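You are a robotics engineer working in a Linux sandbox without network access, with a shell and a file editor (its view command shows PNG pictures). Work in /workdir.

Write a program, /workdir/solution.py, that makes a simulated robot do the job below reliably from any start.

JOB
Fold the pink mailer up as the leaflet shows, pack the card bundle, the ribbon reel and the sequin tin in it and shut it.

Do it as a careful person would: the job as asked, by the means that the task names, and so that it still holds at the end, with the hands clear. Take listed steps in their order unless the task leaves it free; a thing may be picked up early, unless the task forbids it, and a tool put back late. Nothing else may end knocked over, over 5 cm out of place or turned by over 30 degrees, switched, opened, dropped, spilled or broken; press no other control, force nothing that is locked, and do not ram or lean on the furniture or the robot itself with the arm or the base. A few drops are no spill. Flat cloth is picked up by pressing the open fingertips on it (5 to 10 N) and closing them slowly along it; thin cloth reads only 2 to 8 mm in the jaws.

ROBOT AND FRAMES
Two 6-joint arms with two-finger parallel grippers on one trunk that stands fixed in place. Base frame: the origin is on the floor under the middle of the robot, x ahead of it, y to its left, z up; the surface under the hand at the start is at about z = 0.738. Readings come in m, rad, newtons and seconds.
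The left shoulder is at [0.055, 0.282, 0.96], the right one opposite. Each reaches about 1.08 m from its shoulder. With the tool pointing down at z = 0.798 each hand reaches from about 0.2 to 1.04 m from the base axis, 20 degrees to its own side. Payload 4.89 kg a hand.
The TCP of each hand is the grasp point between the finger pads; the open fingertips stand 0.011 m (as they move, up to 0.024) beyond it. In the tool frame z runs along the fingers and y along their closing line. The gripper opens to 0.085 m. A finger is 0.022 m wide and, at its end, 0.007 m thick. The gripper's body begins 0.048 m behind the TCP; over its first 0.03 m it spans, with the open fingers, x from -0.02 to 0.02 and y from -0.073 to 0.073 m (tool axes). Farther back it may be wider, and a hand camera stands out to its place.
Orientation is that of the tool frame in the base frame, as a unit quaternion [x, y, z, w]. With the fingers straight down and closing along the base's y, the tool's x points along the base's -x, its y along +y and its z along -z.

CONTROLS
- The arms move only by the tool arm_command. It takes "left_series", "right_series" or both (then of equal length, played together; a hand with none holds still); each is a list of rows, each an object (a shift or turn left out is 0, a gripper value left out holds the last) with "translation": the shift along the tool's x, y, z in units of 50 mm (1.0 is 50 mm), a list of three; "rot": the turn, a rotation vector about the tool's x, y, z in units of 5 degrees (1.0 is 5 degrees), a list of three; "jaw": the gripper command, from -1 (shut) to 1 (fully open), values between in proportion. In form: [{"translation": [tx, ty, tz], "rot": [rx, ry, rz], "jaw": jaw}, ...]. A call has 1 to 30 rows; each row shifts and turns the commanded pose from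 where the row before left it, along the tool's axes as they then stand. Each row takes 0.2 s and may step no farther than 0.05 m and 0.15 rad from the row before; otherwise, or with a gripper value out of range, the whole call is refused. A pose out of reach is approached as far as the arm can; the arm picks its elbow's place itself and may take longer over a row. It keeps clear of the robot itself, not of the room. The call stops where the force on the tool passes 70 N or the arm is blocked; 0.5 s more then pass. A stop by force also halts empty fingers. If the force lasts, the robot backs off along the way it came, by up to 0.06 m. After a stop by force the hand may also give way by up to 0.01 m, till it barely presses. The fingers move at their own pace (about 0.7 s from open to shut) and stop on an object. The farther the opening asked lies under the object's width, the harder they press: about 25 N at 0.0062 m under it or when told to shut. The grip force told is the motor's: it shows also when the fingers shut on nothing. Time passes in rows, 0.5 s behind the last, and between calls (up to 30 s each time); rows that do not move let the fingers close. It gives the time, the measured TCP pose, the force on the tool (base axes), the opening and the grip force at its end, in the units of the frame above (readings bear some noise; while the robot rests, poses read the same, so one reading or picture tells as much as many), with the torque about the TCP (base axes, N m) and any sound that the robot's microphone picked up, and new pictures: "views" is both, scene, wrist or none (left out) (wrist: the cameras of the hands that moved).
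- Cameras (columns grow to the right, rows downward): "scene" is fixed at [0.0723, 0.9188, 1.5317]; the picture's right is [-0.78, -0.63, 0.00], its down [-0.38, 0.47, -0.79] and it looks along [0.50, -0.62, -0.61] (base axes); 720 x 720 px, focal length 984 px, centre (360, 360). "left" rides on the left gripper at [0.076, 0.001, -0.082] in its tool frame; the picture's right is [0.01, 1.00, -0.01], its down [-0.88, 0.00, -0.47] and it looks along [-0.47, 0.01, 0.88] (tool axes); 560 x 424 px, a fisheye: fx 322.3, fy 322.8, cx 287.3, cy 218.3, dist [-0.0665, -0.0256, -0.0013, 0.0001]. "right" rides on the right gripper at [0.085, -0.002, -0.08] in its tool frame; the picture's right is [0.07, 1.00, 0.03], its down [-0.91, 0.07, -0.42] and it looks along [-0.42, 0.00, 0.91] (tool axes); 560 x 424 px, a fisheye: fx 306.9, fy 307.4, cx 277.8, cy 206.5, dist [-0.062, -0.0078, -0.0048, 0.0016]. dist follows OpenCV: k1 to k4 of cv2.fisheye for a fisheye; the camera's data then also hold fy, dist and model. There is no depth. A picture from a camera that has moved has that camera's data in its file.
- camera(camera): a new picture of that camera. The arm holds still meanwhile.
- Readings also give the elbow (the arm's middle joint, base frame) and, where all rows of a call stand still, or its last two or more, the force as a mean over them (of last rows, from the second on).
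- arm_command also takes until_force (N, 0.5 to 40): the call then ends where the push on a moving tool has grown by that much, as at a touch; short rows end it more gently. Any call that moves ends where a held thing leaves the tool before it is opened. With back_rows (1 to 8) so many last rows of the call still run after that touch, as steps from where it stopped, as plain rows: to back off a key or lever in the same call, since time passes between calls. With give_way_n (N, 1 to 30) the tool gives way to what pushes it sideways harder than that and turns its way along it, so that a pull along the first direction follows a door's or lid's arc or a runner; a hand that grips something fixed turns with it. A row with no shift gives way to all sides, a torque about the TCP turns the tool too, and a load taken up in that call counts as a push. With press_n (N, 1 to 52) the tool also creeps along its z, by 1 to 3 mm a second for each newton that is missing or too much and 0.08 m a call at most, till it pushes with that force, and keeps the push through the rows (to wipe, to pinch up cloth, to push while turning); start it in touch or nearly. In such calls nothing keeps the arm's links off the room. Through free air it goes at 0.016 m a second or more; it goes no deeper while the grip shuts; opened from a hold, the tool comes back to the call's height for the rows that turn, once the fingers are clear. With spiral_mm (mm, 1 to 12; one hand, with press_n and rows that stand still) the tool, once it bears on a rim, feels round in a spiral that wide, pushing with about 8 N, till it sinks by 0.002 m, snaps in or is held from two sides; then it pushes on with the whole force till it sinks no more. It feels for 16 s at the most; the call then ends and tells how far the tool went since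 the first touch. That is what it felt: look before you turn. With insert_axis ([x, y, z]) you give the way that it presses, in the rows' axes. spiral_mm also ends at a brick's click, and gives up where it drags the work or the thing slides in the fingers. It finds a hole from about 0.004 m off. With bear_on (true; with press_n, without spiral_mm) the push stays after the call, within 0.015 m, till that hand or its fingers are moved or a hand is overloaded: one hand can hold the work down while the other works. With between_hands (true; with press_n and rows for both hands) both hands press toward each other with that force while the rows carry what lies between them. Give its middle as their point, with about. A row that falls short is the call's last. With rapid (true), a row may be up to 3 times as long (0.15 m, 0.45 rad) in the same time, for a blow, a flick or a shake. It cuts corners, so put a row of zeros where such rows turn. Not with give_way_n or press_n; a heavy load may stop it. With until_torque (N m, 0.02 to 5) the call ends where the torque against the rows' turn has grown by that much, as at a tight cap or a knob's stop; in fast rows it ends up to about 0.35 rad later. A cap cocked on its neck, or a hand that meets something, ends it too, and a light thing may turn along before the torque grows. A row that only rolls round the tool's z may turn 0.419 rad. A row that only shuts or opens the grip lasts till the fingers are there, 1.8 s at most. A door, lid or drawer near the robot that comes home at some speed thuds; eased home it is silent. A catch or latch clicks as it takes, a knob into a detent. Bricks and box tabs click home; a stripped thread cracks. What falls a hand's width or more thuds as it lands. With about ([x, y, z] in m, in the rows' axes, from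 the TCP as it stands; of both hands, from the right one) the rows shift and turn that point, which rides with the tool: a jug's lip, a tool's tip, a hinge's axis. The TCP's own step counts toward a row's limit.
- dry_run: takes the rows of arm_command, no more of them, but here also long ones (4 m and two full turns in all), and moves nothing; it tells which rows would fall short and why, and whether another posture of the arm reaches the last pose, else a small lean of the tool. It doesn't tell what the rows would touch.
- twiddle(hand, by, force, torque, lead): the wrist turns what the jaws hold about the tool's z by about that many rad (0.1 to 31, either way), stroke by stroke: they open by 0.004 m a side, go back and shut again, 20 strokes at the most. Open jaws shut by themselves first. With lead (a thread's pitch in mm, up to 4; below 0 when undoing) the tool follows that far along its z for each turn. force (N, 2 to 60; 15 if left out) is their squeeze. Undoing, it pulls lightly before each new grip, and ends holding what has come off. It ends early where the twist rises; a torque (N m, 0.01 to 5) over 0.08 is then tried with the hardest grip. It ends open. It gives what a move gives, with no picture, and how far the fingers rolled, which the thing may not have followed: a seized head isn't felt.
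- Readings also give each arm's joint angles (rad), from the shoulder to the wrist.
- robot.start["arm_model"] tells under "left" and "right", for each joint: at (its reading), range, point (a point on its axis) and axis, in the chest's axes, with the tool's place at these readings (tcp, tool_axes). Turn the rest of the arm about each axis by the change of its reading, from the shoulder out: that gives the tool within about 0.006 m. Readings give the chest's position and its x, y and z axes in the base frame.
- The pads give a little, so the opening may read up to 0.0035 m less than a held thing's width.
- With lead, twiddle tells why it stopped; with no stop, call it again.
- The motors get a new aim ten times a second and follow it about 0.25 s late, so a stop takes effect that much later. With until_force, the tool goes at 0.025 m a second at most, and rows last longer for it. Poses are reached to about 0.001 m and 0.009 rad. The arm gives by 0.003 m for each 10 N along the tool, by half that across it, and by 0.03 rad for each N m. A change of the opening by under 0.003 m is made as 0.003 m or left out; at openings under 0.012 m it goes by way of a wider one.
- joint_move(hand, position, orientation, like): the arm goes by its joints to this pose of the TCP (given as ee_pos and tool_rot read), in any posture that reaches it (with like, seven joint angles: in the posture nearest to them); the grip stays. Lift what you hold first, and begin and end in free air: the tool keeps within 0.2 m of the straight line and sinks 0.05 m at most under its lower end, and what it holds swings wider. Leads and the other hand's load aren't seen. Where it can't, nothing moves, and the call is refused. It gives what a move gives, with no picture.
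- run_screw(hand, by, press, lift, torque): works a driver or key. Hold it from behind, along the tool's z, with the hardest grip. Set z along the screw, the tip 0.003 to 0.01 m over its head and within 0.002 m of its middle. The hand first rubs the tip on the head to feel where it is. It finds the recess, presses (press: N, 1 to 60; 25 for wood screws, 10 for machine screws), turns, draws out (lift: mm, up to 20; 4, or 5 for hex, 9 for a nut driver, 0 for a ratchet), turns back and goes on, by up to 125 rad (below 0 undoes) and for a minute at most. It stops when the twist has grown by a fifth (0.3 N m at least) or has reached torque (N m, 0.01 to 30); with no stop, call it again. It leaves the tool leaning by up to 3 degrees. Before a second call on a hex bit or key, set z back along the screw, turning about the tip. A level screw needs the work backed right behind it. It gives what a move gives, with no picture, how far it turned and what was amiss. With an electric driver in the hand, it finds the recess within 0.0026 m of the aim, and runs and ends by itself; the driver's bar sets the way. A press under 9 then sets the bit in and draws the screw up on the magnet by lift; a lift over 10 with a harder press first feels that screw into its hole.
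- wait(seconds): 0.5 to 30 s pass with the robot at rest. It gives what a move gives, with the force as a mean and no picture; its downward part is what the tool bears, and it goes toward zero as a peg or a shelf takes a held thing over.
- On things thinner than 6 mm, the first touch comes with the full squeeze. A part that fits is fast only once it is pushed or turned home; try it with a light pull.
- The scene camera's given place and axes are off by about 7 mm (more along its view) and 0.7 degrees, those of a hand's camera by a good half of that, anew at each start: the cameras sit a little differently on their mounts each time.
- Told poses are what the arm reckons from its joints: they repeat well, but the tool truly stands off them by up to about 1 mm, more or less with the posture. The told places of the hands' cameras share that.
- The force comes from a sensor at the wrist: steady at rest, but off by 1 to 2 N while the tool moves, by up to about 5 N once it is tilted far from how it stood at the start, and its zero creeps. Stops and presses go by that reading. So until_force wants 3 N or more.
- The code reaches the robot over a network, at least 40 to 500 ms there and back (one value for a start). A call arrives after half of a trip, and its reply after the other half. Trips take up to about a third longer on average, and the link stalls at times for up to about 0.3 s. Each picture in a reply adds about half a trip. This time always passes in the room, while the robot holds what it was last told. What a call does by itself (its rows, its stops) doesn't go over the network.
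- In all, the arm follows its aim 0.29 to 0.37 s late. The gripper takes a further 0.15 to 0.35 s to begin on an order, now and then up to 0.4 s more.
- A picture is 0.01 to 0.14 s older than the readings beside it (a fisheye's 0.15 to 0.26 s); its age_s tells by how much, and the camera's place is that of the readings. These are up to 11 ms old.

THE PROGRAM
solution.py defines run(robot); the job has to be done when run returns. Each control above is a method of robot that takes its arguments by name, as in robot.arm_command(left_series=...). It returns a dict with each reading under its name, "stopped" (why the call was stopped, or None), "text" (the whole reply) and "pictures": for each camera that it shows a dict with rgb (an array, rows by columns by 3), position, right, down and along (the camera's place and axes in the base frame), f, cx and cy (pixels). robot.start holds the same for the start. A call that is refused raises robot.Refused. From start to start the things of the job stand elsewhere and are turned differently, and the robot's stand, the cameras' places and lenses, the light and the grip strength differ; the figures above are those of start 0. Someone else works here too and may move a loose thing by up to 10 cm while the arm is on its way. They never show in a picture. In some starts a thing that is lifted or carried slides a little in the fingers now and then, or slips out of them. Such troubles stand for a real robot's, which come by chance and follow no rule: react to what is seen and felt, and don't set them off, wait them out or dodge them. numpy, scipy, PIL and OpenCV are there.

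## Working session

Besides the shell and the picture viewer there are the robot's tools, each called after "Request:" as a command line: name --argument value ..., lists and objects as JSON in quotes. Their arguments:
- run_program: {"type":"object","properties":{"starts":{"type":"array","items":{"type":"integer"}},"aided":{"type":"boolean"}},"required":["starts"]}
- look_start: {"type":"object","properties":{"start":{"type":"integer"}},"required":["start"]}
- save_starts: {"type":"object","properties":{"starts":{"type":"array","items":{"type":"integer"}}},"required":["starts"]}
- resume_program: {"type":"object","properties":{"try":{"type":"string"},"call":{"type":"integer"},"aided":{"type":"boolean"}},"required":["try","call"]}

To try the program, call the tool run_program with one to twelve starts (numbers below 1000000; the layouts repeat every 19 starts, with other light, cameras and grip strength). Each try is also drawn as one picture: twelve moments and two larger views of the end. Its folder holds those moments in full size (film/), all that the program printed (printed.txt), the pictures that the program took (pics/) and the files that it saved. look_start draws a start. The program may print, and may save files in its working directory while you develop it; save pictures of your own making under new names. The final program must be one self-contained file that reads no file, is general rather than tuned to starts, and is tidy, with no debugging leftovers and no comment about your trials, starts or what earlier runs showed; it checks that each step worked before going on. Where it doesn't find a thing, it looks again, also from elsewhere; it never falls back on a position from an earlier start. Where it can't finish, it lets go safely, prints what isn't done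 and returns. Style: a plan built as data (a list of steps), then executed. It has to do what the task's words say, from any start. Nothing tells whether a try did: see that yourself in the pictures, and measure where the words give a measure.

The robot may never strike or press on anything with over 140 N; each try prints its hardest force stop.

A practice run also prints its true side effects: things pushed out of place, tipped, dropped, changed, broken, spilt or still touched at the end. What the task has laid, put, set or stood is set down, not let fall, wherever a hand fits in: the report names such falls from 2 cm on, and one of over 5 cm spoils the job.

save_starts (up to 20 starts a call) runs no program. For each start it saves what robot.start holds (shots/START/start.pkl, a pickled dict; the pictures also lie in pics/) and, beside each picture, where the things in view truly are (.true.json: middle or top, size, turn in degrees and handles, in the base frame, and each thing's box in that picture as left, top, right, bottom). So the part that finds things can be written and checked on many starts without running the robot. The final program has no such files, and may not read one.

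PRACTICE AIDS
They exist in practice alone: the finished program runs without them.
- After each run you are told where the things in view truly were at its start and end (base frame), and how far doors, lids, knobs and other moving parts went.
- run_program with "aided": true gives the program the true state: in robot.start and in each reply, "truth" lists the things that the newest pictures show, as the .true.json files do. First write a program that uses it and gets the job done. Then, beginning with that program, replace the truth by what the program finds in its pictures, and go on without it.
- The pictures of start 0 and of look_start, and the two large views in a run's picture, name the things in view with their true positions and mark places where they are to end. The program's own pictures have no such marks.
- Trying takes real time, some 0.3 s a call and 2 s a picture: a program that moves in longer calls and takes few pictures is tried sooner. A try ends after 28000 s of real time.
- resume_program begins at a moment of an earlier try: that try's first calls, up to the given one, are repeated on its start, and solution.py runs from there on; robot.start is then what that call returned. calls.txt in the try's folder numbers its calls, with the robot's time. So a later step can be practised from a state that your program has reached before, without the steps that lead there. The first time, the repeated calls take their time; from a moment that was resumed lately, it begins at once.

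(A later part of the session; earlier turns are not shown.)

```bash
cd /workdir && cat src/b_mailer.py src/d_moves.py
```

```text
# ------------------------------------------------------------------ mailer

@dataclass
class Mailer:
    """The mailer as rigid panels on hinges. A point is named by where it lies in the flat blank."""
    origin: np.ndarray      # on the table, under the middle of the floor
    yaw: float
    length: float           # of the floor, along V
    width: float            # of the floor, along U
    height: float
    folds: dict = field(default_factory=dict)    # {panel: angle of its crease}

    @property
    def axes(self):
        return turn(UP, self.yaw)

    @property
    def ear_line(self):
        return self.length / 2 - 0.0032

    @property
    def ear_length(self):
        return 0.462 * self.width

    @property
    def roll_line(self):
        return self.length / 2 + self.height - 0.0005

    @property
    def side_end(self):
        return self.roll_line + RIM + self.height - 0.0015

    @property
    def lid_line(self):
        return self.width / 2 + self.height - 0.0005

    @property
    def tuck_line(self):
        return self.lid_line + self.width - 0.003

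    @property
    def tuck_length(self):
        return self.height - 0.006

    @property
    def wing_line(self):
        return self.length / 2 - 0.0108

    @property
    def wing_depth(self):
        return self.height - 0.01

    @property
    def top(self):
        """The height of the highest corner."""
        return max(self.folded(panel, self.outline(panel))[:, 2].max() for panel in PANELS)

    def rolled(self, side):
        return ("inner", side) in self.folds

    def springy(self, panel):
        """Whether a panel has been bent and is not locked by a rolled side wall."""
        if panel in (FRONT, BACK):
            return panel in self.folds and not any(map(self.rolled, HAND))
        return BACK in self.folds if panel == LID else panel in self.folds and not self.rolled(panel[1])

    def hinge(self, panel):
        """A panel's parent, a point of its crease and the way it runs from there. A panel is (kind, side)."""
        kind, side = panel
        return {
            "front": (None, -self.width / 2 * U, -U),
            "back": (None, self.width / 2 * U, U),
            "lid": (BACK, self.lid_line * U, U),
            "tuck": (LID, self.tuck_line * U, U),
            "wing": (LID, side * self.wing_line * V, side * V),
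            "front ear": (FRONT, side * self.ear_line * V, side * V),
            "back ear": (BACK, side * self.ear_line * V, side * V),
            "outer": (None, side * self.length / 2 * V, side * V),
            "rim": (("outer", side), side * self.roll_line * V, side * V),
            "inner": (("rim", side), side * (self.roll_line + RIM) * V, side * V),
        }[kind]

    def outline(self, panel):
        """The corners of a panel, or for None of the floor, in the flat blank."""
        kind, side = panel or ("floor", 0)
        wall, height, width, ear, wing = self.width / 2, self.height, self.width, self.ear_length, self.wing_depth
        quarter = np.radians([0, 22, 45, 68, 90])
        ear_shape = [(wall + 0.002, 0), (wall + 0.003, ear), (wall + height - 0.018, ear),
                     (wall + height - 0.0045, 0.55 * ear), (wall + height - 0.002, 0)]
        wing_shape = [(0.001, 0), (0.09 * width, 0.41 * wing), (0.24 * width, 0.74 * wing), (0.44 * width, wing),
                      (0.75 * width, wing), (width - 0.009, 0)]
        tuck_shape = [(0, 0), *zip(self.tuck_length - 0.014 * (1 - np.sin(quarter)), 0.014 * (np.cos(quarter) - 1))]
        half = np.array({
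            "floor": [(-wall, self.length / 2), (wall, self.length / 2)],
            "front": [(-wall, self.ear_line), (-wall - height, self.ear_line)],
            "back": [(wall, self.ear_line), (self.lid_line, self.ear_line)],
            "lid": [(self.lid_line, self.wing_line), (self.tuck_line, self.wing_line)],
            "tuck": np.add(tuck_shape, (self.tuck_line, self.wing_line - 0.005)),
            "wing": np.add(wing_shape, (self.lid_line, self.wing_line)),
            "front ear": np.add(ear_shape, (0, self.ear_line)) * (-1, 1),
            "back ear": np.add(ear_shape, (0, self.ear_line)),
            "outer": [(wall + 0.001, self.length / 2), (wall + 0.001, self.roll_line)],
            "rim": [(wall - 0.001, self.roll_line), (wall - 0.001, self.roll_line + RIM)],
            "inner": [(wall - 0.003, self.roll_line + RIM), (wall - 0.0057, self.side_end)],
        }[kind])
        if not side:
            half = np.vstack([half, half[::-1] * (1, -1)])
        elif kind in ("outer", "rim", "inner"):
            half = np.vstack([half, half[::-1] * (-1, 1)])
        return np.column_stack([half * (1, side or 1), np.full(len(half), BOARD / 2)])

    def placing(self, panel, folds=None):
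        """The turn and shift that take a panel from the flat blank to where these folds put it."""
        folds = {**self.folds, **(folds or {})}
        axes, shift = np.eye(3), np.zeros(3)
        while panel is not None:
            parent, point, outward = self.hinge(panel)
            if folds.get(panel):
                pivot = point + UP * BOARD / 2
                fold = turn(np.cross(outward, UP), folds[panel])
                axes, shift = fold @ axes, fold @ (shift - pivot) + pivot
            panel = parent
        return axes, shift

    def folded(self, panel, points, folds=None):
        """Where points of a panel lie in the mailer's frame."""
        axes, shift = self.placing(panel, folds)
        return np.asarray(points, float) @ axes.T + shift

    def world(self, points):
        return self.origin + np.asarray(points, float) @ self.axes.T

    def local(self, points):
        return (np.asarray(points, float) - self.origin) @ self.axes

    def distances(self, points):
        """About how far these points of the base frame are from the card."""
        each = []
        for panel in PANELS:
            (axes, shift), corners = self.placing(panel), self.outline(panel)
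            flat = (self.local(points) - shift) @ axes
            each.append(np.linalg.norm(flat - np.clip(flat, corners.min(axis=0), corners.max(axis=0)), axis=-1))
        return np.min(each, axis=0)

    def pose(self, point, axes, opening=0.0):
        """As tip_pose, for a point and axes in the mailer's frame."""
        return tip_pose(self.world(point), self.axes @ axes, opening)


USUAL_MAILER = 0.196, 0.121, 0.07
FRONT, BACK, LID, TUCK = ("front", 0), ("back", 0), ("lid", 0), ("tuck", 0)
PANELS = [None, FRONT, BACK, LID, TUCK] + [
    (kind, side) for kind in ("wing", "front ear", "back ear", "outer", "rim", "inner") for side in HAND]


@dataclass
class Gift:
    """A thing to pack: a flat block or a flat disc."""
    name: str
    top: np.ndarray         # the middle of its upper face
    length: float
    width: float
    yaw: Optional[float]    # of its length; None for a disc

    def distances(self, points):
        """How far these points of the base frame are from it."""
        offsets = (points - self.top) @ turn(UP, self.yaw or 0)
        if self.yaw is None:
            beyond = [np.hypot(offsets[:, 0], offsets[:, 1]) - self.width / 2]
        else:
            beyond = [abs(offsets[:, 0]) - self.length / 2, abs(offsets[:, 1]) - self.width / 2]
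        return np.linalg.norm(np.maximum([*beyond, offsets[:, 2]], 0), axis=0)


GIFTS = BUNDLE, REEL, TIN = "card bundle", "ribbon reel", "sequin tin"
GIFT_HEIGHT = 0.017


# ------------------------------------------------------ looking and holding

@dataclass
class Job:
    """What the steps share."""
    arms: Arms
    cameras: dict                                # {name: Camera}
    mailer: Optional[Mailer] = None
    gifts: dict = field(default_factory=dict)    # {name: Gift}
    packed: set = field(default_factory=set)     # the names of those in the mailer
    gift_side: int = RIGHT                       # of the mailer, as they first lie

    @property
    def near(self):
        """The side whose arm stands nearer to the mailer."""
        return min(HAND, key=lambda side: np.linalg.norm(self.arms.base[side] - self.mailer.origin))

    def views(self):
        """The pictures that came with the last reply."""
        return [View(picture, self.cameras[name]) for name, picture in sorted(self.arms.reply["pictures"].items())]


def view_pose(job, side, target, offset, camera_side):
    """A pose within reach that has the hand's camera at about this offset from a target, looking at it."""
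    upright, home = tool_axes(camera_side), job.arms.homeward(side, target + offset)

    def looking(nearer):
        eye = target + offset + nearer * home
        axes = Rotation.align_vectors([target - eye], [upright @ (-0.36, 0, 1)])[0].as_matrix() @ upright
        return [Pose(eye - axes @ CAMERA, axes, OPEN)]

    return job.arms.easiest(side, map(looking, sorted(np.arange(-0.2, 0.41, 0.04), key=abs)))[0]


def outward(job, side):
    """The level direction from the mailer to where this hand waits."""
    return toward(np.clip(job.mailer.yaw, 0, 30) + side * 97)


def standby(job, side):
    """Where a hand waits: to its own side of the mailer, with its camera on it."""
    out = outward(job, side)
    return view_pose(job, side, job.mailer.origin + UP * 0.05, 0.29 * (out + UP), out)


def room(job, side, poses):
    """How much a hand has to spare at these poses, of its reach and of its gap to the gifts."""
    balls, radii = map(np.concatenate, zip(*(job.arms.bulk(side, pose) for pose in poses)))
    return min(job.arms.slack(side, poses), *((gift.distances(balls) - radii).min() for gift in job.gifts.values()))


def approach(job, goals, height=0.1):
    """Brings hands down to {side: pose} from this height over it, if from there the mailer is still in its place."""
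    job.arms.travel({side: [job.arms.within_reach(side, pose.shifted(UP * height))] for side, pose in goals.items()},
                    rest=1, views="both")
    if has_moved(job.mailer, job.views()):
        raise Failed("the mailer has been moved")
    job.arms.travel({side: [pose] for side, pose in goals.items()})


def withdraw(job):
    """Draws both hands back along their fingers and on to standby, where they take pictures."""
    arms, level = job.arms, job.mailer.origin[2] + job.mailer.top + 0.025
    for hindered in range(3):
        clear = {side: aim.backed(np.clip(level - arms.tip(side)[2], 0, 0.1)).shifted(UP * 0.03 * hindered)
                 for side, aim in arms.aim.items()}
        with suppress(Failed):
            return arms.travel({side: [arms.within_reach(side, clear[side]), standby(job, side)] for side in HAND},
                               rest=2, views="both")
    raise Failed("the hands cannot get clear")


def let_go(job):
    """Sets a held gift down, opens the hands that hold something, and eases both off what they touch."""
    arms = job.arms
    arms.resync(*HAND)
    for side in filter(arms.gripping, HAND):
        with suppress(Failed):
            if arms.opening(side) > 0.035 and all(map(job.mailer.rolled, HAND)):
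                arms.feel(side, UP * (job.mailer.origin[2] - arms.tip(side)[2]), 4, step=0.005)
            arms.set_jaws(side, min(OPEN, arms.opening(side) + 0.02))
    with suppress(Failed):
        arms.travel({side: [aim.backed(0.03)] for side, aim in arms.aim.items()}, step=0.01)


def pinch(job, side, pose, what):
    """Shuts a hand at this pose on one layer of card."""
    job.arms.move({side: [pose.opened(0)]}, rest=5)
    if not 0.0005 < job.arms.opening(side) < 0.006:
        raise Failed(f"{what} is not in the jaws")


def survey_poses(job, side):
    """Views of the blank from near and far, with the camera on different sides of the hand."""
    mailer, out = job.mailer, outward(job, side)
    ahead, middle = np.cross(out, side * UP), mailer.world(U * 0.06)
    return [view_pose(job, side, middle, 0.2 * out - 0.1 * ahead + 0.44 * UP, -ahead - out),
            view_pose(job, side, mailer.origin + 0.07 * out, 0.11 * out - 0.06 * ahead + 0.23 * UP, 0.3 * out - ahead),
            view_pose(job, side, mailer.world(U * 0.17), 0.16 * out - 0.1 * ahead + 0.26 * UP, out - ahead),
            standby(job, side)]


def lookouts(job, views, spot):
    """Gives these views, and then others from high over the table, first as far ahead as a spot on it."""
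    yield views
    for farther, aside in ((0, 0.2), (-0.17, 0.16), (0.2, 0.16), (0, 0.28)):
        ahead = np.clip(spot[0] + farther, 0.4, 0.95)
        poses = {side: view_pose(job, side, np.array([ahead, side * aside, spot[2]]), 0.46 * UP - 0.07 * U, -U) for side in HAND}
        job.arms.travel({side: [job.arms.within_reach(side, aim.shifted(UP * max(0, spot[2] + 0.3 - aim.at[2]))), poses[side]]
                         for side, aim in job.arms.aim.items()}, rest=2, views="both")
        yield job.views()


def find_mailer(job, model):
    """Looks all over the table for a mailer that is folded about as this model is."""
    for views in lookouts(job, job.views(), model.origin):
        found = search(model, views)
        if overlap(found, views) > 1500:
            return found
    raise Failed("the mailer is not to be seen")


def find_gifts(job, views):
    """Looks all over the table for the gifts that are still to be packed. The next one must be found anew."""
    names = [name for name in GIFTS if name not in job.packed]
    table, found = job.mailer.origin[2], {}
    ahead = job.gifts[names[0]].top[0] if job.gifts else job.mailer.origin[0]
    for views in lookouts(job, views, (ahead, 0, table)):
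        found.update(spot_gifts([name for name in names if name not in found], views, (0.65, 0, table + TRAY + GIFT_HEIGHT), 0.48))
        if names[0] in found and len({**job.gifts, **found}) == len(GIFTS):
            return job.gifts.update(found)
    raise Failed(f"the {next(name for name in names if name not in found)} is not to be seen")


def survey(job):
    """Finds the blank, measures it and the cameras' mounts in views from all round, and finds the gifts."""
    job.mailer = find_mailer(job, job.mailer or Mailer(np.array([0.6, 0, TABLE]), 0, *USUAL_MAILER))
    views = job.views()[:2]
    for number, poses in enumerate(zip(*(survey_poses(job, side) for side in HAND))):
        job.arms.travel({side: [pose] for side, pose in zip(HAND, poses)}, rest=2, views="wrist" if number < 3 else "both")
        views += job.views()
    mailer, agreeing = fit_mailer(job.mailer, views, (0.025, 0.012, 0.005, 0.003), survey=True)
    if agreeing < 1400:
        for camera in job.cameras.values():
            camera.mount[:] = 0
        raise Failed("the views of the blank do not agree")
    job.mailer = mailer
    find_gifts(job, views)
    job.gift_side = LEFT if job.gifts[BUNDLE].top[1] > mailer.origin[1] else RIGHT


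def review(job, worked=()):
    """Takes the hands away and measures where the mailer is now and how its panels stand."""
    for _ in range(3):
        withdraw(job)
        found = measure(job.mailer, job.views(), worked)
        job.mailer = found or find_mailer(job, job.mailer)
        if found:
            return
    raise Failed("the mailer does not look as it should")
```

```bash
cd /workdir && cat src/e_fold.py
```

```text
# --------------------------------------------------------- the tray's folds

OVERFOLD = 133      # a crease keeps only some of its fold, so walls are folded this far
SETTING_TIME = 6    # and held there for this many seconds


def prise_up(job, side, wall, holding, last, squeeze):
    """Lifts a wall by a cut edge to the angle last. holding(mailer, side, angle) is the hand's pose on the way.

    A flat wall follows by friction alone, so the finger first pushes on the edge with the force squeeze.
    """
    arms, mailer = job.arms, job.mailer
    panel, edge, normal = cut_edge(mailer, wall, side)
    outward, clear = mailer.axes @ normal, max(0, mailer.folded(panel, edge)[2] - 0.025)
    first = np.degrees(np.arcsin(clear / (abs(edge[0]) - mailer.width / 2)))
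    path = [holding(mailer, side, angle) for angle in first + np.linspace(0, 1, 22) ** 2 * (last - first)]
    foot, offset = path[0].shifted(outward * 0.007), -outward * 0.006
    approach(job, {side: foot.shifted(UP * 0.006)}, 0.04)
    if not clear:
        foot = arms.aim[side] if arms.feel(side, -UP * 0.01, 3) else foot
        arms.press(side, -outward, squeeze, [foot.shifted(-UP * 0.001)], 0.003, rest=10)
        offset = foot.at - path[0].at
    arms.move({side: [pose.shifted(offset) for pose in path[1:]]}, step=0.02)
    arms.resync(side)


def pushing(mailer, panel, point, angle, axes):
    """The pose in which shut fingertips, behind a point of a panel, hold it at this angle."""
    inward = mailer.placing(panel, {panel: angle})[0] @ UP
    corner = axes @ (np.tanh(4 * inward @ axes) * [PAD_HALF, PAD_THICK, 0])
    return mailer.pose(mailer.folded(panel, point, {panel: angle}) - corner, axes)


def lifting(mailer, wall, point, angle, lean):
    """The pose in which shut fingers that lean outward have their narrow face under a point of a wall."""
    out = mailer.hinge(wall)[2]
    axes = tool_axes(out, out, lean)
    return mailer.pose(mailer.folded(wall, point, {wall: angle}) + axes[:, 0] * PAD_HALF, axes)


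def cut_edge(mailer, wall, side):
    """Where a long wall is lifted: a panel, a point on its edge, and that edge's normal."""
    if wall == FRONT:
        return FRONT, np.array([-mailer.width / 2 - mailer.height, side * (NOTCH + 0.009), 0]), -U
    tip, root = mailer.outline(("wing", side))[-2:] * (1, 1, 0)
    return ("wing", side), root + 0.62 * (tip - root), unit(np.cross(tip - root, side * UP))


def wing_lift(mailer, side, angle):
    """The pose in which the outer one of two open fingers holds the back wall at this angle by the lid's wing.

    One corner of the fingertip takes the edge off the table. The hand rolls about that corner till
    the other one reaches well below the edge, and turns so that this one takes over.
    """
    _, edge, normal = cut_edge(mailer, BACK, side)
    slant, opening = abs(heading(normal)), 0.07
    roll, yaw = np.interp(angle, (0, 0.7, 4), (0, 2, 22)), np.interp(angle, (4, 8, 50, 85), (slant - 6, slant + 2, slant, 10))
    axes = turn(UP, side * yaw) @ turn(V, 4) @ tool_axes(-side * V, side * V, roll)
    touch = axes @ (-PAD_HALF, -side * opening / 2, -2 * PAD_HALF * np.tan(np.radians(roll)))
    return mailer.pose(mailer.folded(BACK, edge, {BACK: angle}) - touch, axes, opening)


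def front_lift(mailer, side, angle):
    """The pose in which shut fingers hold the front wall at this angle. They change corners as in wing_lift."""
    edge = cut_edge(mailer, FRONT, side)[1]
    roll, yaw = np.interp(angle, (0, 1.5, 8), (0, 2, 16)), np.interp(angle, (8, 13), (6, -2))
    lean, share = np.interp(angle, (18, 50), (0, 20)), np.interp(angle, (45, 80), (0, 1))
    axes = turn(UP, side * yaw) @ turn(-V, lean) @ tool_axes(-U, side * V, roll)
    point = edge + share * np.array([0.22 * mailer.height, side * 0.015, 0])
    return mailer.pose(mailer.folded(FRONT, point, {FRONT: angle}) + axes @ (PAD_HALF, side * PAD_THICK, 0), axes)


def wing_grip(mailer, side, angle):
    """The pose of a hand that has a flat wing in its jaws, with the back wall at this angle."""
    point = [mailer.lid_line + 0.53 * mailer.width, side * (mailer.wing_line + mailer.wing_depth - 0.041), BOARD / 2]
    axes = turn(-V, angle - 90) @ tool_axes(-side * V, side * V, 50)
    return mailer.pose(mailer.folded(BACK, point, {BACK: angle}), axes)


def share_back_wall(job):
    """The hand that raises the back wall, the pose in which the other one holds the floor, and the room to spare."""
    arms, mailer, choices = job.arms, job.mailer, []
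    for side in HAND:
        poses = [wing_lift(mailer, side, angle) for angle in (0, 30, 60, 90)]
        spare = room(job, side, poses + [wing_grip(mailer, side, OVERFOLD + 4)])
        spot = np.array([-0.02, -side * 0.03, BOARD + 0.006])
        home = mailer.axes.T @ arms.homeward(-side, mailer.world(spot))
        for way, lean in product((home, unit(home - side * V)), (20, 5)):
            hold = mailer.pose(spot, tool_axes(way, way, lean))
            gaps = [arms.gap({side: pose, -side: hold}) for pose in poses]
            gaps.append(arms.gap({side: standby(job, side), -side: hold.shifted(UP * 0.1)}))
            choices.append((side, hold, min(spare, arms.slack(-side, [hold]), min(gaps) - 0.01)))
    return max(choices, key=lambda choice: choice[2])


def raise_back_wall(job):
    arms, mailer = job.arms, job.mailer
    side, hold, _ = share_back_wall(job)
    approach(job, {-side: hold})
    arms.bear_down(-side, 36)
    prise_up(job, side, BACK, wing_lift, 85, 9.5)
    arms.move({side: [wing_grip(mailer, side, 90).shifted(mailer.axes @ U * -0.02).opened(0.05)]}, step=0.01)
    pinch(job, side, wing_grip(mailer, side, 90), "the lid's wing")
    mailer.folds[BACK] = 90
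    arms.travel({-side: [arms.aim[-side].backed(0.05), standby(job, -side)]})
    arms.move({side: [wing_grip(mailer, side, angle) for angle in np.linspace(90, OVERFOLD + 4, 7)[1:]]})
    arms.wait(SETTING_TIME)
    arms.move({side: [wing_grip(mailer, side, angle) for angle in np.linspace(OVERFOLD, 78, 8)]})
    arms.set_jaws(side, 0.06)


def raise_front_wall(job):
    arms, mailer, side = job.arms, job.mailer, -job.near
    spot = [mailer.width / 2 - 0.037, -side * 0.01, BOARD + 0.01]
    farthest = min(OVERFOLD - 2, 90 + np.degrees(np.arcsin(min(1, (mailer.width - 0.076) / mailer.height))))
    approach(job, {-side: mailer.pose(spot, tool_axes(-side * V, -side * V, 27))})
    arms.bear_down(-side, 39)
    prise_up(job, side, FRONT, front_lift, 70, 10.5)
    over = [front_lift(mailer, side, angle) for angle in np.linspace(70, farthest, 7)]
    arms.move({side: over[1:]}, step=0.012)
    arms.wait(SETTING_TIME)
    arms.travel({side: over[::-2] + [over[0].shifted(mailer.axes @ U * -0.01)]}, step=0.03)


def ear_sweep(mailer, ear):
    """The poses in which a fingertip swings an ear in, well past square, keeping clear of the lid's wing."""
    kind, side = ear
    end, dodges = (1, (20, 20, 28)) if kind == "back ear" else (-1, (15, 5, -5))
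    point = [end * (mailer.width / 2 + mailer.height - 0.033), side * (mailer.ear_line + mailer.ear_length - 0.014), 0]
    poses = []
    for angle in (-35, 0, 25, 50, 75, 100, 120, 140, 160):
        dodge, lean = (np.interp(angle, (0, 100, 150), values) for values in (dodges, (47, 47, 30)))
        axes = turn(-end * V, dodge) @ tool_axes(toward(side * 120), side * V, lean)
        poses.append(pushing(mailer, ear, point, angle, axes))
    return poses


def bracing(mailer, side):
    """The pose of a hand just over the floor, with its linkage spread to keep the long walls from passing upright."""
    return mailer.pose([0, side * 0.03, BOARD + 0.009], tool_axes(side * V, side * V, 15), mailer.width + 0.008 - 2 * HEEL)


def fold_ears(job, side):
    arms, mailer = job.arms, job.mailer
    ears = [("back ear", side), ("front ear", side)]
    beside = mailer.pose([0, side * (mailer.length / 2 + 0.1), mailer.height], tool_axes(toward(side * 120), side * V, 40))
    approach(job, {-side: bracing(mailer, -side), side: beside})
    arms.bear_down(-side, 30)
    for ear in ears:
        if mailer.folds.get(ear, 0) < 80:
            sweep = ear_sweep(mailer, ear)
            arms.travel({side: [beside, sweep[0].shifted(mailer.axes @ (0, side * 0.05, 0.025)), sweep[0]]})
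            arms.move({side: sweep[1:]}, step=0.015)
            arms.wait(SETTING_TIME / 2)
            arms.move({side: sweep[-2:-6:-1]}, step=0.03)
            mailer.folds[ear] = 88
            arms.travel({side: [sweep[-5].backed(0.06)]})


def front_grip(mailer, side):
    """The pose of a hand that has the front wall in its jaws."""
    spot = mailer.folded(FRONT, [-mailer.width / 2 - mailer.height + 0.032, side * 0.04, BOARD / 2])
    return mailer.pose(spot, turn(V, mailer.folds[FRONT] - 90) @ tool_axes(side * V, side * V, 10))


def raise_side_wall(job, side):
    """The other hand tips the mailer by its front wall, so that a fingertip gets under the side panel."""
    arms, mailer = job.arms, job.mailer
    wall, out = ("outer", side), side * V

    def under(angle, inset):
        return lifting(mailer, wall, out * (mailer.side_end - inset), angle, 35)

    grip = front_grip(mailer, -side)
    approach(job, {-side: grip.opened(0.04), side: under(6.5, -0.02)})
    pinch(job, -side, grip, "the front wall")
    pivot, tilt = mailer.world(-out * mailer.roll_line), turn(mailer.axes @ U, side * 5.5)
    arms.move({-side: [Pose(pivot + tilt @ (grip.at - pivot), tilt @ grip.axes)]}, step=0.006)
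    arms.move({side: [under(9, 0.012)]}, step=0.015)
    arms.move({side: [under(angle, 0.018) for angle in (20, 35, 50, 65, 80, 92, 102)],
               -side: [arms.aim[-side], grip]}, step=0.015)
    arms.wait(SETTING_TIME / 2)
    arms.move({side: [under(75, 0.018), under(48, 0.015), under(40, -0.03)]}, step=0.03)
    arms.set_jaws(-side, 0.03)


def square_walls(job, side):
    """Fingertips on the two ears of this side draw the long walls upright and keep them so."""
    arms, mailer = job.arms, job.mailer
    approach(job, {side: mailer.pose([0, side * mailer.ear_line, mailer.height + 0.016], tool_axes(side * V), OPEN)}, 0.07)
    arms.press(side, -UP, 10, [], 0.002, rest=6)
    for opening in (0.07, 0.055, 0.04, 0.028):
        arms.press(side, -UP, 10, [arms.aim[side].opened(opening)], 0.002, rest=4)
    arms.press(side, -UP, 18, [], 0.002, rest=6)
    if mailer.local(arms.tip(side))[2] < mailer.height - 0.03:
        raise Failed("the fingertips missed the ears")
    # The ears now stand on the floor, and the walls lean in too far for a rim to fit between them.
    arms.resync(side)
    level = arms.aim[side].at[2] + 0.005
    for _ in range(3):
        arms.move({side: [arms.aim[side].shifted(UP * (level - arms.pose(side).at[2]))]}, step=0.002)


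def rolling(mailer, side, angle):
    """The pose in which the inner one of two open fingers has a side wall rolled in by this angle in all."""
    folds = {("outer", side): min(angle, 90), ("rim", side): np.clip(angle - 90, 0, 90),
             ("inner", side): max(angle - 180, 0)}
    reach = np.interp(angle, (190, 235), (0.04, min(mailer.height - 0.011, 0.058)))
    back_of_finger = PAD_THICK * (angle <= 180)
    touch = mailer.folded(("inner", side), side * (mailer.roll_line + RIM + reach + back_of_finger) * V, folds)
    opening = 0.058 if angle <= 180 else mailer.length / 2 + 0.008 - side * touch[1]
    axes = turn(-V, 8) @ tool_axes(-U, side * V, max(0, 90 - angle) / 2)
    return mailer.pose(touch + side * axes[:, 1] * (back_of_finger + opening / 2) + UP * 0.0025, axes, opening)


def side_grip(mailer, side, depth):
    """The pose of a hand that has a double side wall this deep in its jaws."""
    return mailer.pose([0, side * mailer.ear_line, mailer.height - depth], tool_axes(-U, -U, 8))


def roll_side_wall(job, side):
    arms, mailer = job.arms, job.mailer
    other_done = mailer.rolled(-side)
    if mailer.rolled(side):
        return
    if other_done:
        approach(job, {-side: side_grip(mailer, -side, 0.03).opened(0.03)})
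        arms.set_jaws(-side, 0)
    else:
        square_walls(job, -side)
    mailer.folds.update({FRONT: 88, BACK: 88})
    clicks, first = arms.clicks, rolling(mailer, side, 30)
    arms.travel({side: [first.backed(0.1).shifted(UP * 0.1), first.backed(0.1), first]})
    arms.move({side: [rolling(mailer, side, angle) for angle in range(50, 171, 20)]}, step=0.01)
    arms.move({side: [rolling(mailer, side, angle) for angle in range(185, 246, 15)]}, step=0.005)
    deep = side_grip(mailer, side, min(mailer.height - 0.012, 0.057))
    for _ in range(3):
        arms.move({side: [deep]}, step=0.002, rest=4)
        arms.feel(side, -UP * 0.016, 26)
        if arms.clicks - clicks >= 2:
            break
        arms.move({side: [deep.opened(0.025)]}, step=0.004)
    over = side_grip(mailer, side, -0.012)
    arms.set_jaws(side, 0.03)
    arms.travel({side: [over.opened(0.03), over.shifted(mailer.axes @ V * -side * 0.002)]}, rest=3)
    arms.feel(side, -UP * 0.02, 8)
    arms.press(side, -UP, 42, [], 0.002, rest=8)
    arms.travel({side: [over.backed(0.02)]})
    if other_done:
        arms.set_jaws(-side, 0.03)
    if arms.clicks == clicks:
        raise Failed("the side wall's tabs did not click home")
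    mailer.folds.update({FRONT: 90, BACK: 89, **{(kind, side): 90 for kind in ("front ear", "back ear", "rim", "inner")}})
```

```bash
cd /workdir && cat src/f_pack.py src/g_lid.py
```

```text
# ----------------------------------------------------------------- packing

GRIP_HEIGHT = 0.004     # of the fingertips over the underside of a gift
TILT = 16               # a gift is tilted so far as it goes in, to keep the hand off the side wall


def berth(job, name):
    """Where a gift goes in the mailer's frame, and how far the hand leans to the front there.

    The bundle takes one half of the floor, and the reel and the tin share the other one.
    All keep clear of where the lid's wings and its tuck flap come down.
    """
    mailer, side = job.mailer, job.gift_side
    bundle, reel, tin = (job.gifts[each].width / 2 for each in (BUNDLE, REEL, TIN))
    at_reel = np.array([mailer.width / 2 - 0.003 - reel, -side * min(reel + 0.024, mailer.length / 2 - 0.028 - reel), BOARD])
    return {BUNDLE: (np.array([0.006, side * (bundle + 0.008), BOARD]), 20),
            REEL: (at_reel, 24),
            TIN: (np.array([at_reel[0] - reel - 0.001 - tin, -side * (tin + 0.013), BOARD]), 2)}[name]


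def grip_pose(gift, camera_heading, lean):
    """The pose of a hand that has a lying gift in its jaws."""
    way = toward(camera_heading)
    height = GRIP_HEIGHT + PAD_HALF * np.sin(np.radians(lean)) / 2
    return tip_pose(gift.top + UP * (height - GIFT_HEIGHT), tool_axes(way, way, lean), gift.width)


def setting_pose(job, name):
    """The pose in which a hand has just set a gift down in its berth."""
    (spot, lean), gift = berth(job, name), job.gifts[name]
    level = grip_pose(replace(gift, top=spot + UP * GIFT_HEIGHT), 180, lean)
    side = np.sign(spot[1])
    edge, tilt = spot - side * V * gift.width / 2, turn(U, side * TILT)
    return Pose(job.mailer.world(edge + tilt @ (level.at - edge)), job.mailer.axes @ tilt @ level.axes)


def way_down(job, name):
    """The path from over the mailer down to its floor, a little in front of a gift's berth."""
    mailer, setting = job.mailer, setting_pose(job, name)
    play = min(0.008, (mailer.width - 0.006 - job.gifts[REEL].width - job.gifts[TIN].width) / 2)
    centring = play + 0.4 * berth(job, name)[0][0]
    return [setting.shifted(mailer.axes @ (-short, 0, height))
            for short, height in ((centring, mailer.height + 0.02), (play, 0.035), (play, -0.012))]


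def way_in(job, name, grip):
    """The path from just over a gift, wide of the lid's wings, to over the mailer."""
    mailer, start, goal = job.mailer, grip.shifted(UP * 0.03), way_down(job, name)[0]
    u, v, low = mailer.local(start.at)
    wide = job.gift_side * (mailer.length / 2 + 0.15)
    corners = [(u, max(v, wide, key=abs), low), (-0.03, wide, mailer.local(goal.at)[2])]
    return [start, Pose(mailer.world(corners[0]), start.axes), Pose(mailer.world(corners[1]), goal.axes), goal]


def way_out(job, name, grip):
    """The path on which an empty hand comes to where its camera has a close view of a gift."""
    return [pose.shifted(UP * rise).opened(grip.opening)
            for pose, rise in zip(way_in(job, name, grip)[2::-1], (0.05, 0.08, 0.08))]


def choose_grip(job, name, headings=range(0, 360, 20)):
    """The open pose round a gift that has the most room to spare on the way there and back."""
    arms, gift, side, lean = job.arms, job.gifts[name], job.gift_side, berth(job, name)[1]
    others = replace(job, gifts={other: job.gifts[other] for other in job.gifts if other != name})

    def choice(camera_heading, slant):
        level = grip_pose(gift, camera_heading, lean)
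        grip = tip_pose(level.at + level.axes[:, 2] * tip_length(gift.width),
                        turn(np.cross(UP, arms.homeward(side, gift.top)), slant) @ level.axes, min(OPEN, gift.width + 0.02))
        way = arms.steps({side: way_out(job, name, grip) + [grip] + way_in(job, name, grip)}, 0.1)[side][::2] + [grip]
        balls, radii = map(np.concatenate, zip(*(arms.bulk(side, pose) for pose in way)))
        spare = min(arms.slack(side, way), room(others, side, [grip]) + 0.005, (job.mailer.distances(balls) - radii).min() + 0.01)
        return min(spare, 0.015) - 2e-5 * len(way) - 0.0007 * slant, grip

    if gift.yaw is None:
        ways = product(headings, range(0, 40 - lean, 10))
    else:
        ways = product({round(each + wrapped(gift.yaw - each, 180), 1) % 360 for each in headings}, (0, 10))
    return max((choice(*way) for way in ways), key=lambda each: each[0])[1]


def sight_gift(job, name):
    """Brings the open hand over a gift and measures the gift from there. Gives the pose for gripping it."""
    arms, side, grip = job.arms, job.gift_side, choose_grip(job, name)
    way = way_out(job, name, grip)
    for look in range(5):
        arms.travel({side: [arms.within_reach(side, pose) for pose in way]}, rest=2, views="wrist")
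        (view,), expected = job.views(), job.gifts[name].top
        spotted = spot_gifts([name], [view], expected, 0.16).get(name)
        gift = spotted and fit_gift(spotted, view, (0.008, 0.004, 0.002), 0.003)
        if not gift:
            way = [way_out(job, name, grip)[-1].shifted(0.03 * (toward(120 * look) + UP))]
            continue
        job.gifts[name] = gift
        if np.linalg.norm(gift.top - expected) < 0.015:
            return choose_grip(job, name, [tilt_and_heading(grip.axes)[1]])
        grip = choose_grip(job, name)
        way = way_out(job, name, grip)[1:]
    raise Failed(f"the {name} is not where it was seen")


def take_gift(job, name):
    arms, side, grip = job.arms, job.gift_side, sight_gift(job, name)
    gift = job.gifts[name]
    arms.travel({side: [grip.shifted(UP * 0.02)]})
    if not arms.feel(side, -UP * 0.045, 4, step=0.004) or job.mailer.local(arms.tip(side))[2] > 0.019:
        raise Failed(f"the fingers did not get down beside the {name}")
    rise = GRIP_HEIGHT + tip_length(gift.width) - tip_length(grip.opening) - abs(grip.axes[2, 1]) * grip.opening / 4
    arms.move({side: [arms.aim[side].shifted(UP * rise)]})
    arms.set_jaws(side, 0)
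    if abs(arms.opening(side) - gift.width) > 0.007:
        raise Failed(f"the {name} is not in the jaws")
    gift.width = arms.opening(side)


def lower_gift(job, name):
    """Lowers a held gift from over the mailer to its floor, and slides it into its berth."""
    arms, side = job.arms, job.gift_side
    down, setting = way_down(job, name), setting_pose(job, name)
    arms.move({side: down}, step=0.005, carrying=True, until_force=5)
    if arms.pose(side).at[2] > setting.at[2] + 0.014:
        raise Failed(f"the {name} did not get down to the mailer's floor")
    arms.move({side: [arms.aim[side].shifted((setting.at - down[-1].at) * (1, 1, 0) + UP * 0.002)]}, step=0.003, carrying=True)


def pack(job, name):
    arms, side = job.arms, job.gift_side
    if name in job.packed:
        return
    find_gifts(job, job.views())
    take_gift(job, name)
    gift, way = job.gifts[name], way_in(job, name, arms.aim[side])
    arms.move({side: way}, step=0.03, rest=1, views="both", carrying=True)
    try:
        if has_moved(job.mailer, job.views()):
            raise Failed("the mailer has been moved")
        lower_gift(job, name)
    except Failed:
        if arms.gripping(side):
            arms.move({side: way[::-1]}, step=0.03, carrying=True)
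        raise
    arms.set_jaws(side, gift.width + 0.008)
    gift.top = job.mailer.world(berth(job, name)[0] + UP * GIFT_HEIGHT)
    job.packed.add(name)
    arms.travel({side: [way[-1].shifted(UP * 0.01), way[-2].shifted(UP * 0.05)]})


# ----------------------------------------------------------------- the lid

def tuck_grips(job, side, angles):
    """The poses of a hand that has the upright lid's tuck flap in its jaws at these angles."""
    mailer = job.mailer
    point = [mailer.tuck_line + mailer.tuck_length - 0.032, side * (mailer.wing_line - 0.037), BOARD / 2]
    slant = mailer.folds[BACK] + mailer.folds.get(LID, 0) - 90
    return job.arms.easiest(side, ([mailer.pose(mailer.folded(TUCK, point, {TUCK: angle}),
                                                turn(-V, slant + angle) @ tool_axes(side * V, side * V, lean))
                                    for angle in angles] for lean in (20, 35, 50, 65)))


def wing_sweep(mailer, side, last):
    """The poses in which a fingertip swings a wing of the upright lid in to this angle."""
    point = [mailer.lid_line + 0.62 * mailer.width, side * (mailer.wing_line + mailer.wing_depth - 0.016), 0]
    poses = []
    for angle in (-30, *np.linspace(0, last, 9)):
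        forward, outward = np.interp(angle, (0, 150), (8, 30)), np.interp(angle, (60, 160), (35, 10))
        poses.append(pushing(mailer, ("wing", side), point, angle, turn(-V, forward) @ tool_axes(-U, side * V, outward)))
    return poses


def fold_wing(job, side):
    """The other hand steadies the lid by its tuck flap."""
    arms, mailer = job.arms, job.mailer
    sweep, (grip,) = wing_sweep(mailer, side, 165), tuck_grips(job, -side, [0])
    approach(job, {-side: grip.opened(0.05), side: sweep[0]}, 0.055)
    pinch(job, -side, grip, "the tuck flap")
    arms.move({side: sweep[1:]}, step=0.015)
    arms.wait(SETTING_TIME)
    arms.move({side: sweep[-2:3:-1]}, step=0.03)
    arms.set_jaws(-side, 0.04)


def hold_rim(job, side):
    """Sets two fingertips on a side wall, clear of the lid, and leaves them pressing."""
    mailer = job.mailer
    spot = [-0.01, side * (mailer.length / 2 + 0.005), mailer.height + 0.009]
    approach(job, {side: mailer.pose(spot, tool_axes(side * V, side * V, 22), 0.05)})
    job.arms.bear_down(side, 30)


def fold_tuck(job):
    arms, side = job.arms, -job.near
    grips = tuck_grips(job, side, np.linspace(job.mailer.folds.get(TUCK, 0), 88, 12))
    hold_rim(job, -side)
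    approach(job, {side: grips[0].opened(0.05)}, 0.055)
    pinch(job, side, grips[0], "the tuck flap")
    arms.move({side: grips[1:]})
    arms.wait(SETTING_TIME)
    arms.move({side: grips[:5:-1]})
    arms.set_jaws(side, 0.045)


def shut_lid(job):
    """One open finger bends the tuck flap in behind the front wall, and the other one presses the lid down."""
    arms, mailer, side = job.arms, job.mailer, job.near
    radius, flap, inside = mailer.tuck_line - mailer.lid_line, mailer.tuck_length, mailer.width - 0.014
    tuck = np.degrees(np.arccos((inside ** 2 - radius ** 2 - flap ** 2) / (2 * radius * flap)))
    entry = 90 - heading(radius * U + flap * toward(tuck))
    on_flap, on_lid = U * (mailer.tuck_line + 0.62 * flap), U * (mailer.tuck_line - 0.8 * flap)
    across = mailer.folded(LID, on_lid, {LID: entry}) - mailer.folded(TUCK, on_flap, {LID: entry, TUCK: tuck})
    opening, lean = np.linalg.norm(across), heading(across[::2])

    def guiding(lid, angle):
        slant = lean + max(0, lid - entry)
        back_of_finger = PAD_THICK * np.interp(lid + angle - slant, (75, 105), (1, 0))
        point = mailer.folded(TUCK, on_flap, {LID: lid, TUCK: angle})
        return mailer.pose(point + turn(-V, slant) @ U * (back_of_finger + opening / 2),
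                           tool_axes(side * V, -U, slant), opening)

    def pressing(lid, slant, width):
        point = mailer.folded(LID, on_lid, {LID: lid})
        return mailer.pose(point - turn(-V, slant) @ U * width / 2, tool_axes(side * V, -U, slant), width)

    hold_rim(job, -side)
    approach(job, {side: guiding(0, 25)}, 0.04)
    arms.move({side: [guiding(*way) for way in ((0, 45), (4, 60), (8, 80), (12, 100))]}, step=0.006)
    arms.move({side: [guiding(lid, 100) for lid in np.linspace(20, entry - 10, 5)]}, step=0.01)
    arms.move({side: [guiding(entry + past, tuck) for past in (-6, 0, 7)]}, step=0.004)
    arms.move({side: [pressing(entry + 9, 12, opening)]}, step=0.004)
    arms.move({side: [pressing(lid, 5, opening + 0.015) for lid in np.linspace(entry + 10, 86, 5)]}, step=0.004)
    arms.feel(side, -UP * 0.02, 10)
    arms.wait(SETTING_TIME)
    arms.move({side: [arms.aim[side].shifted(UP * 0.02)]}, step=0.005)
```

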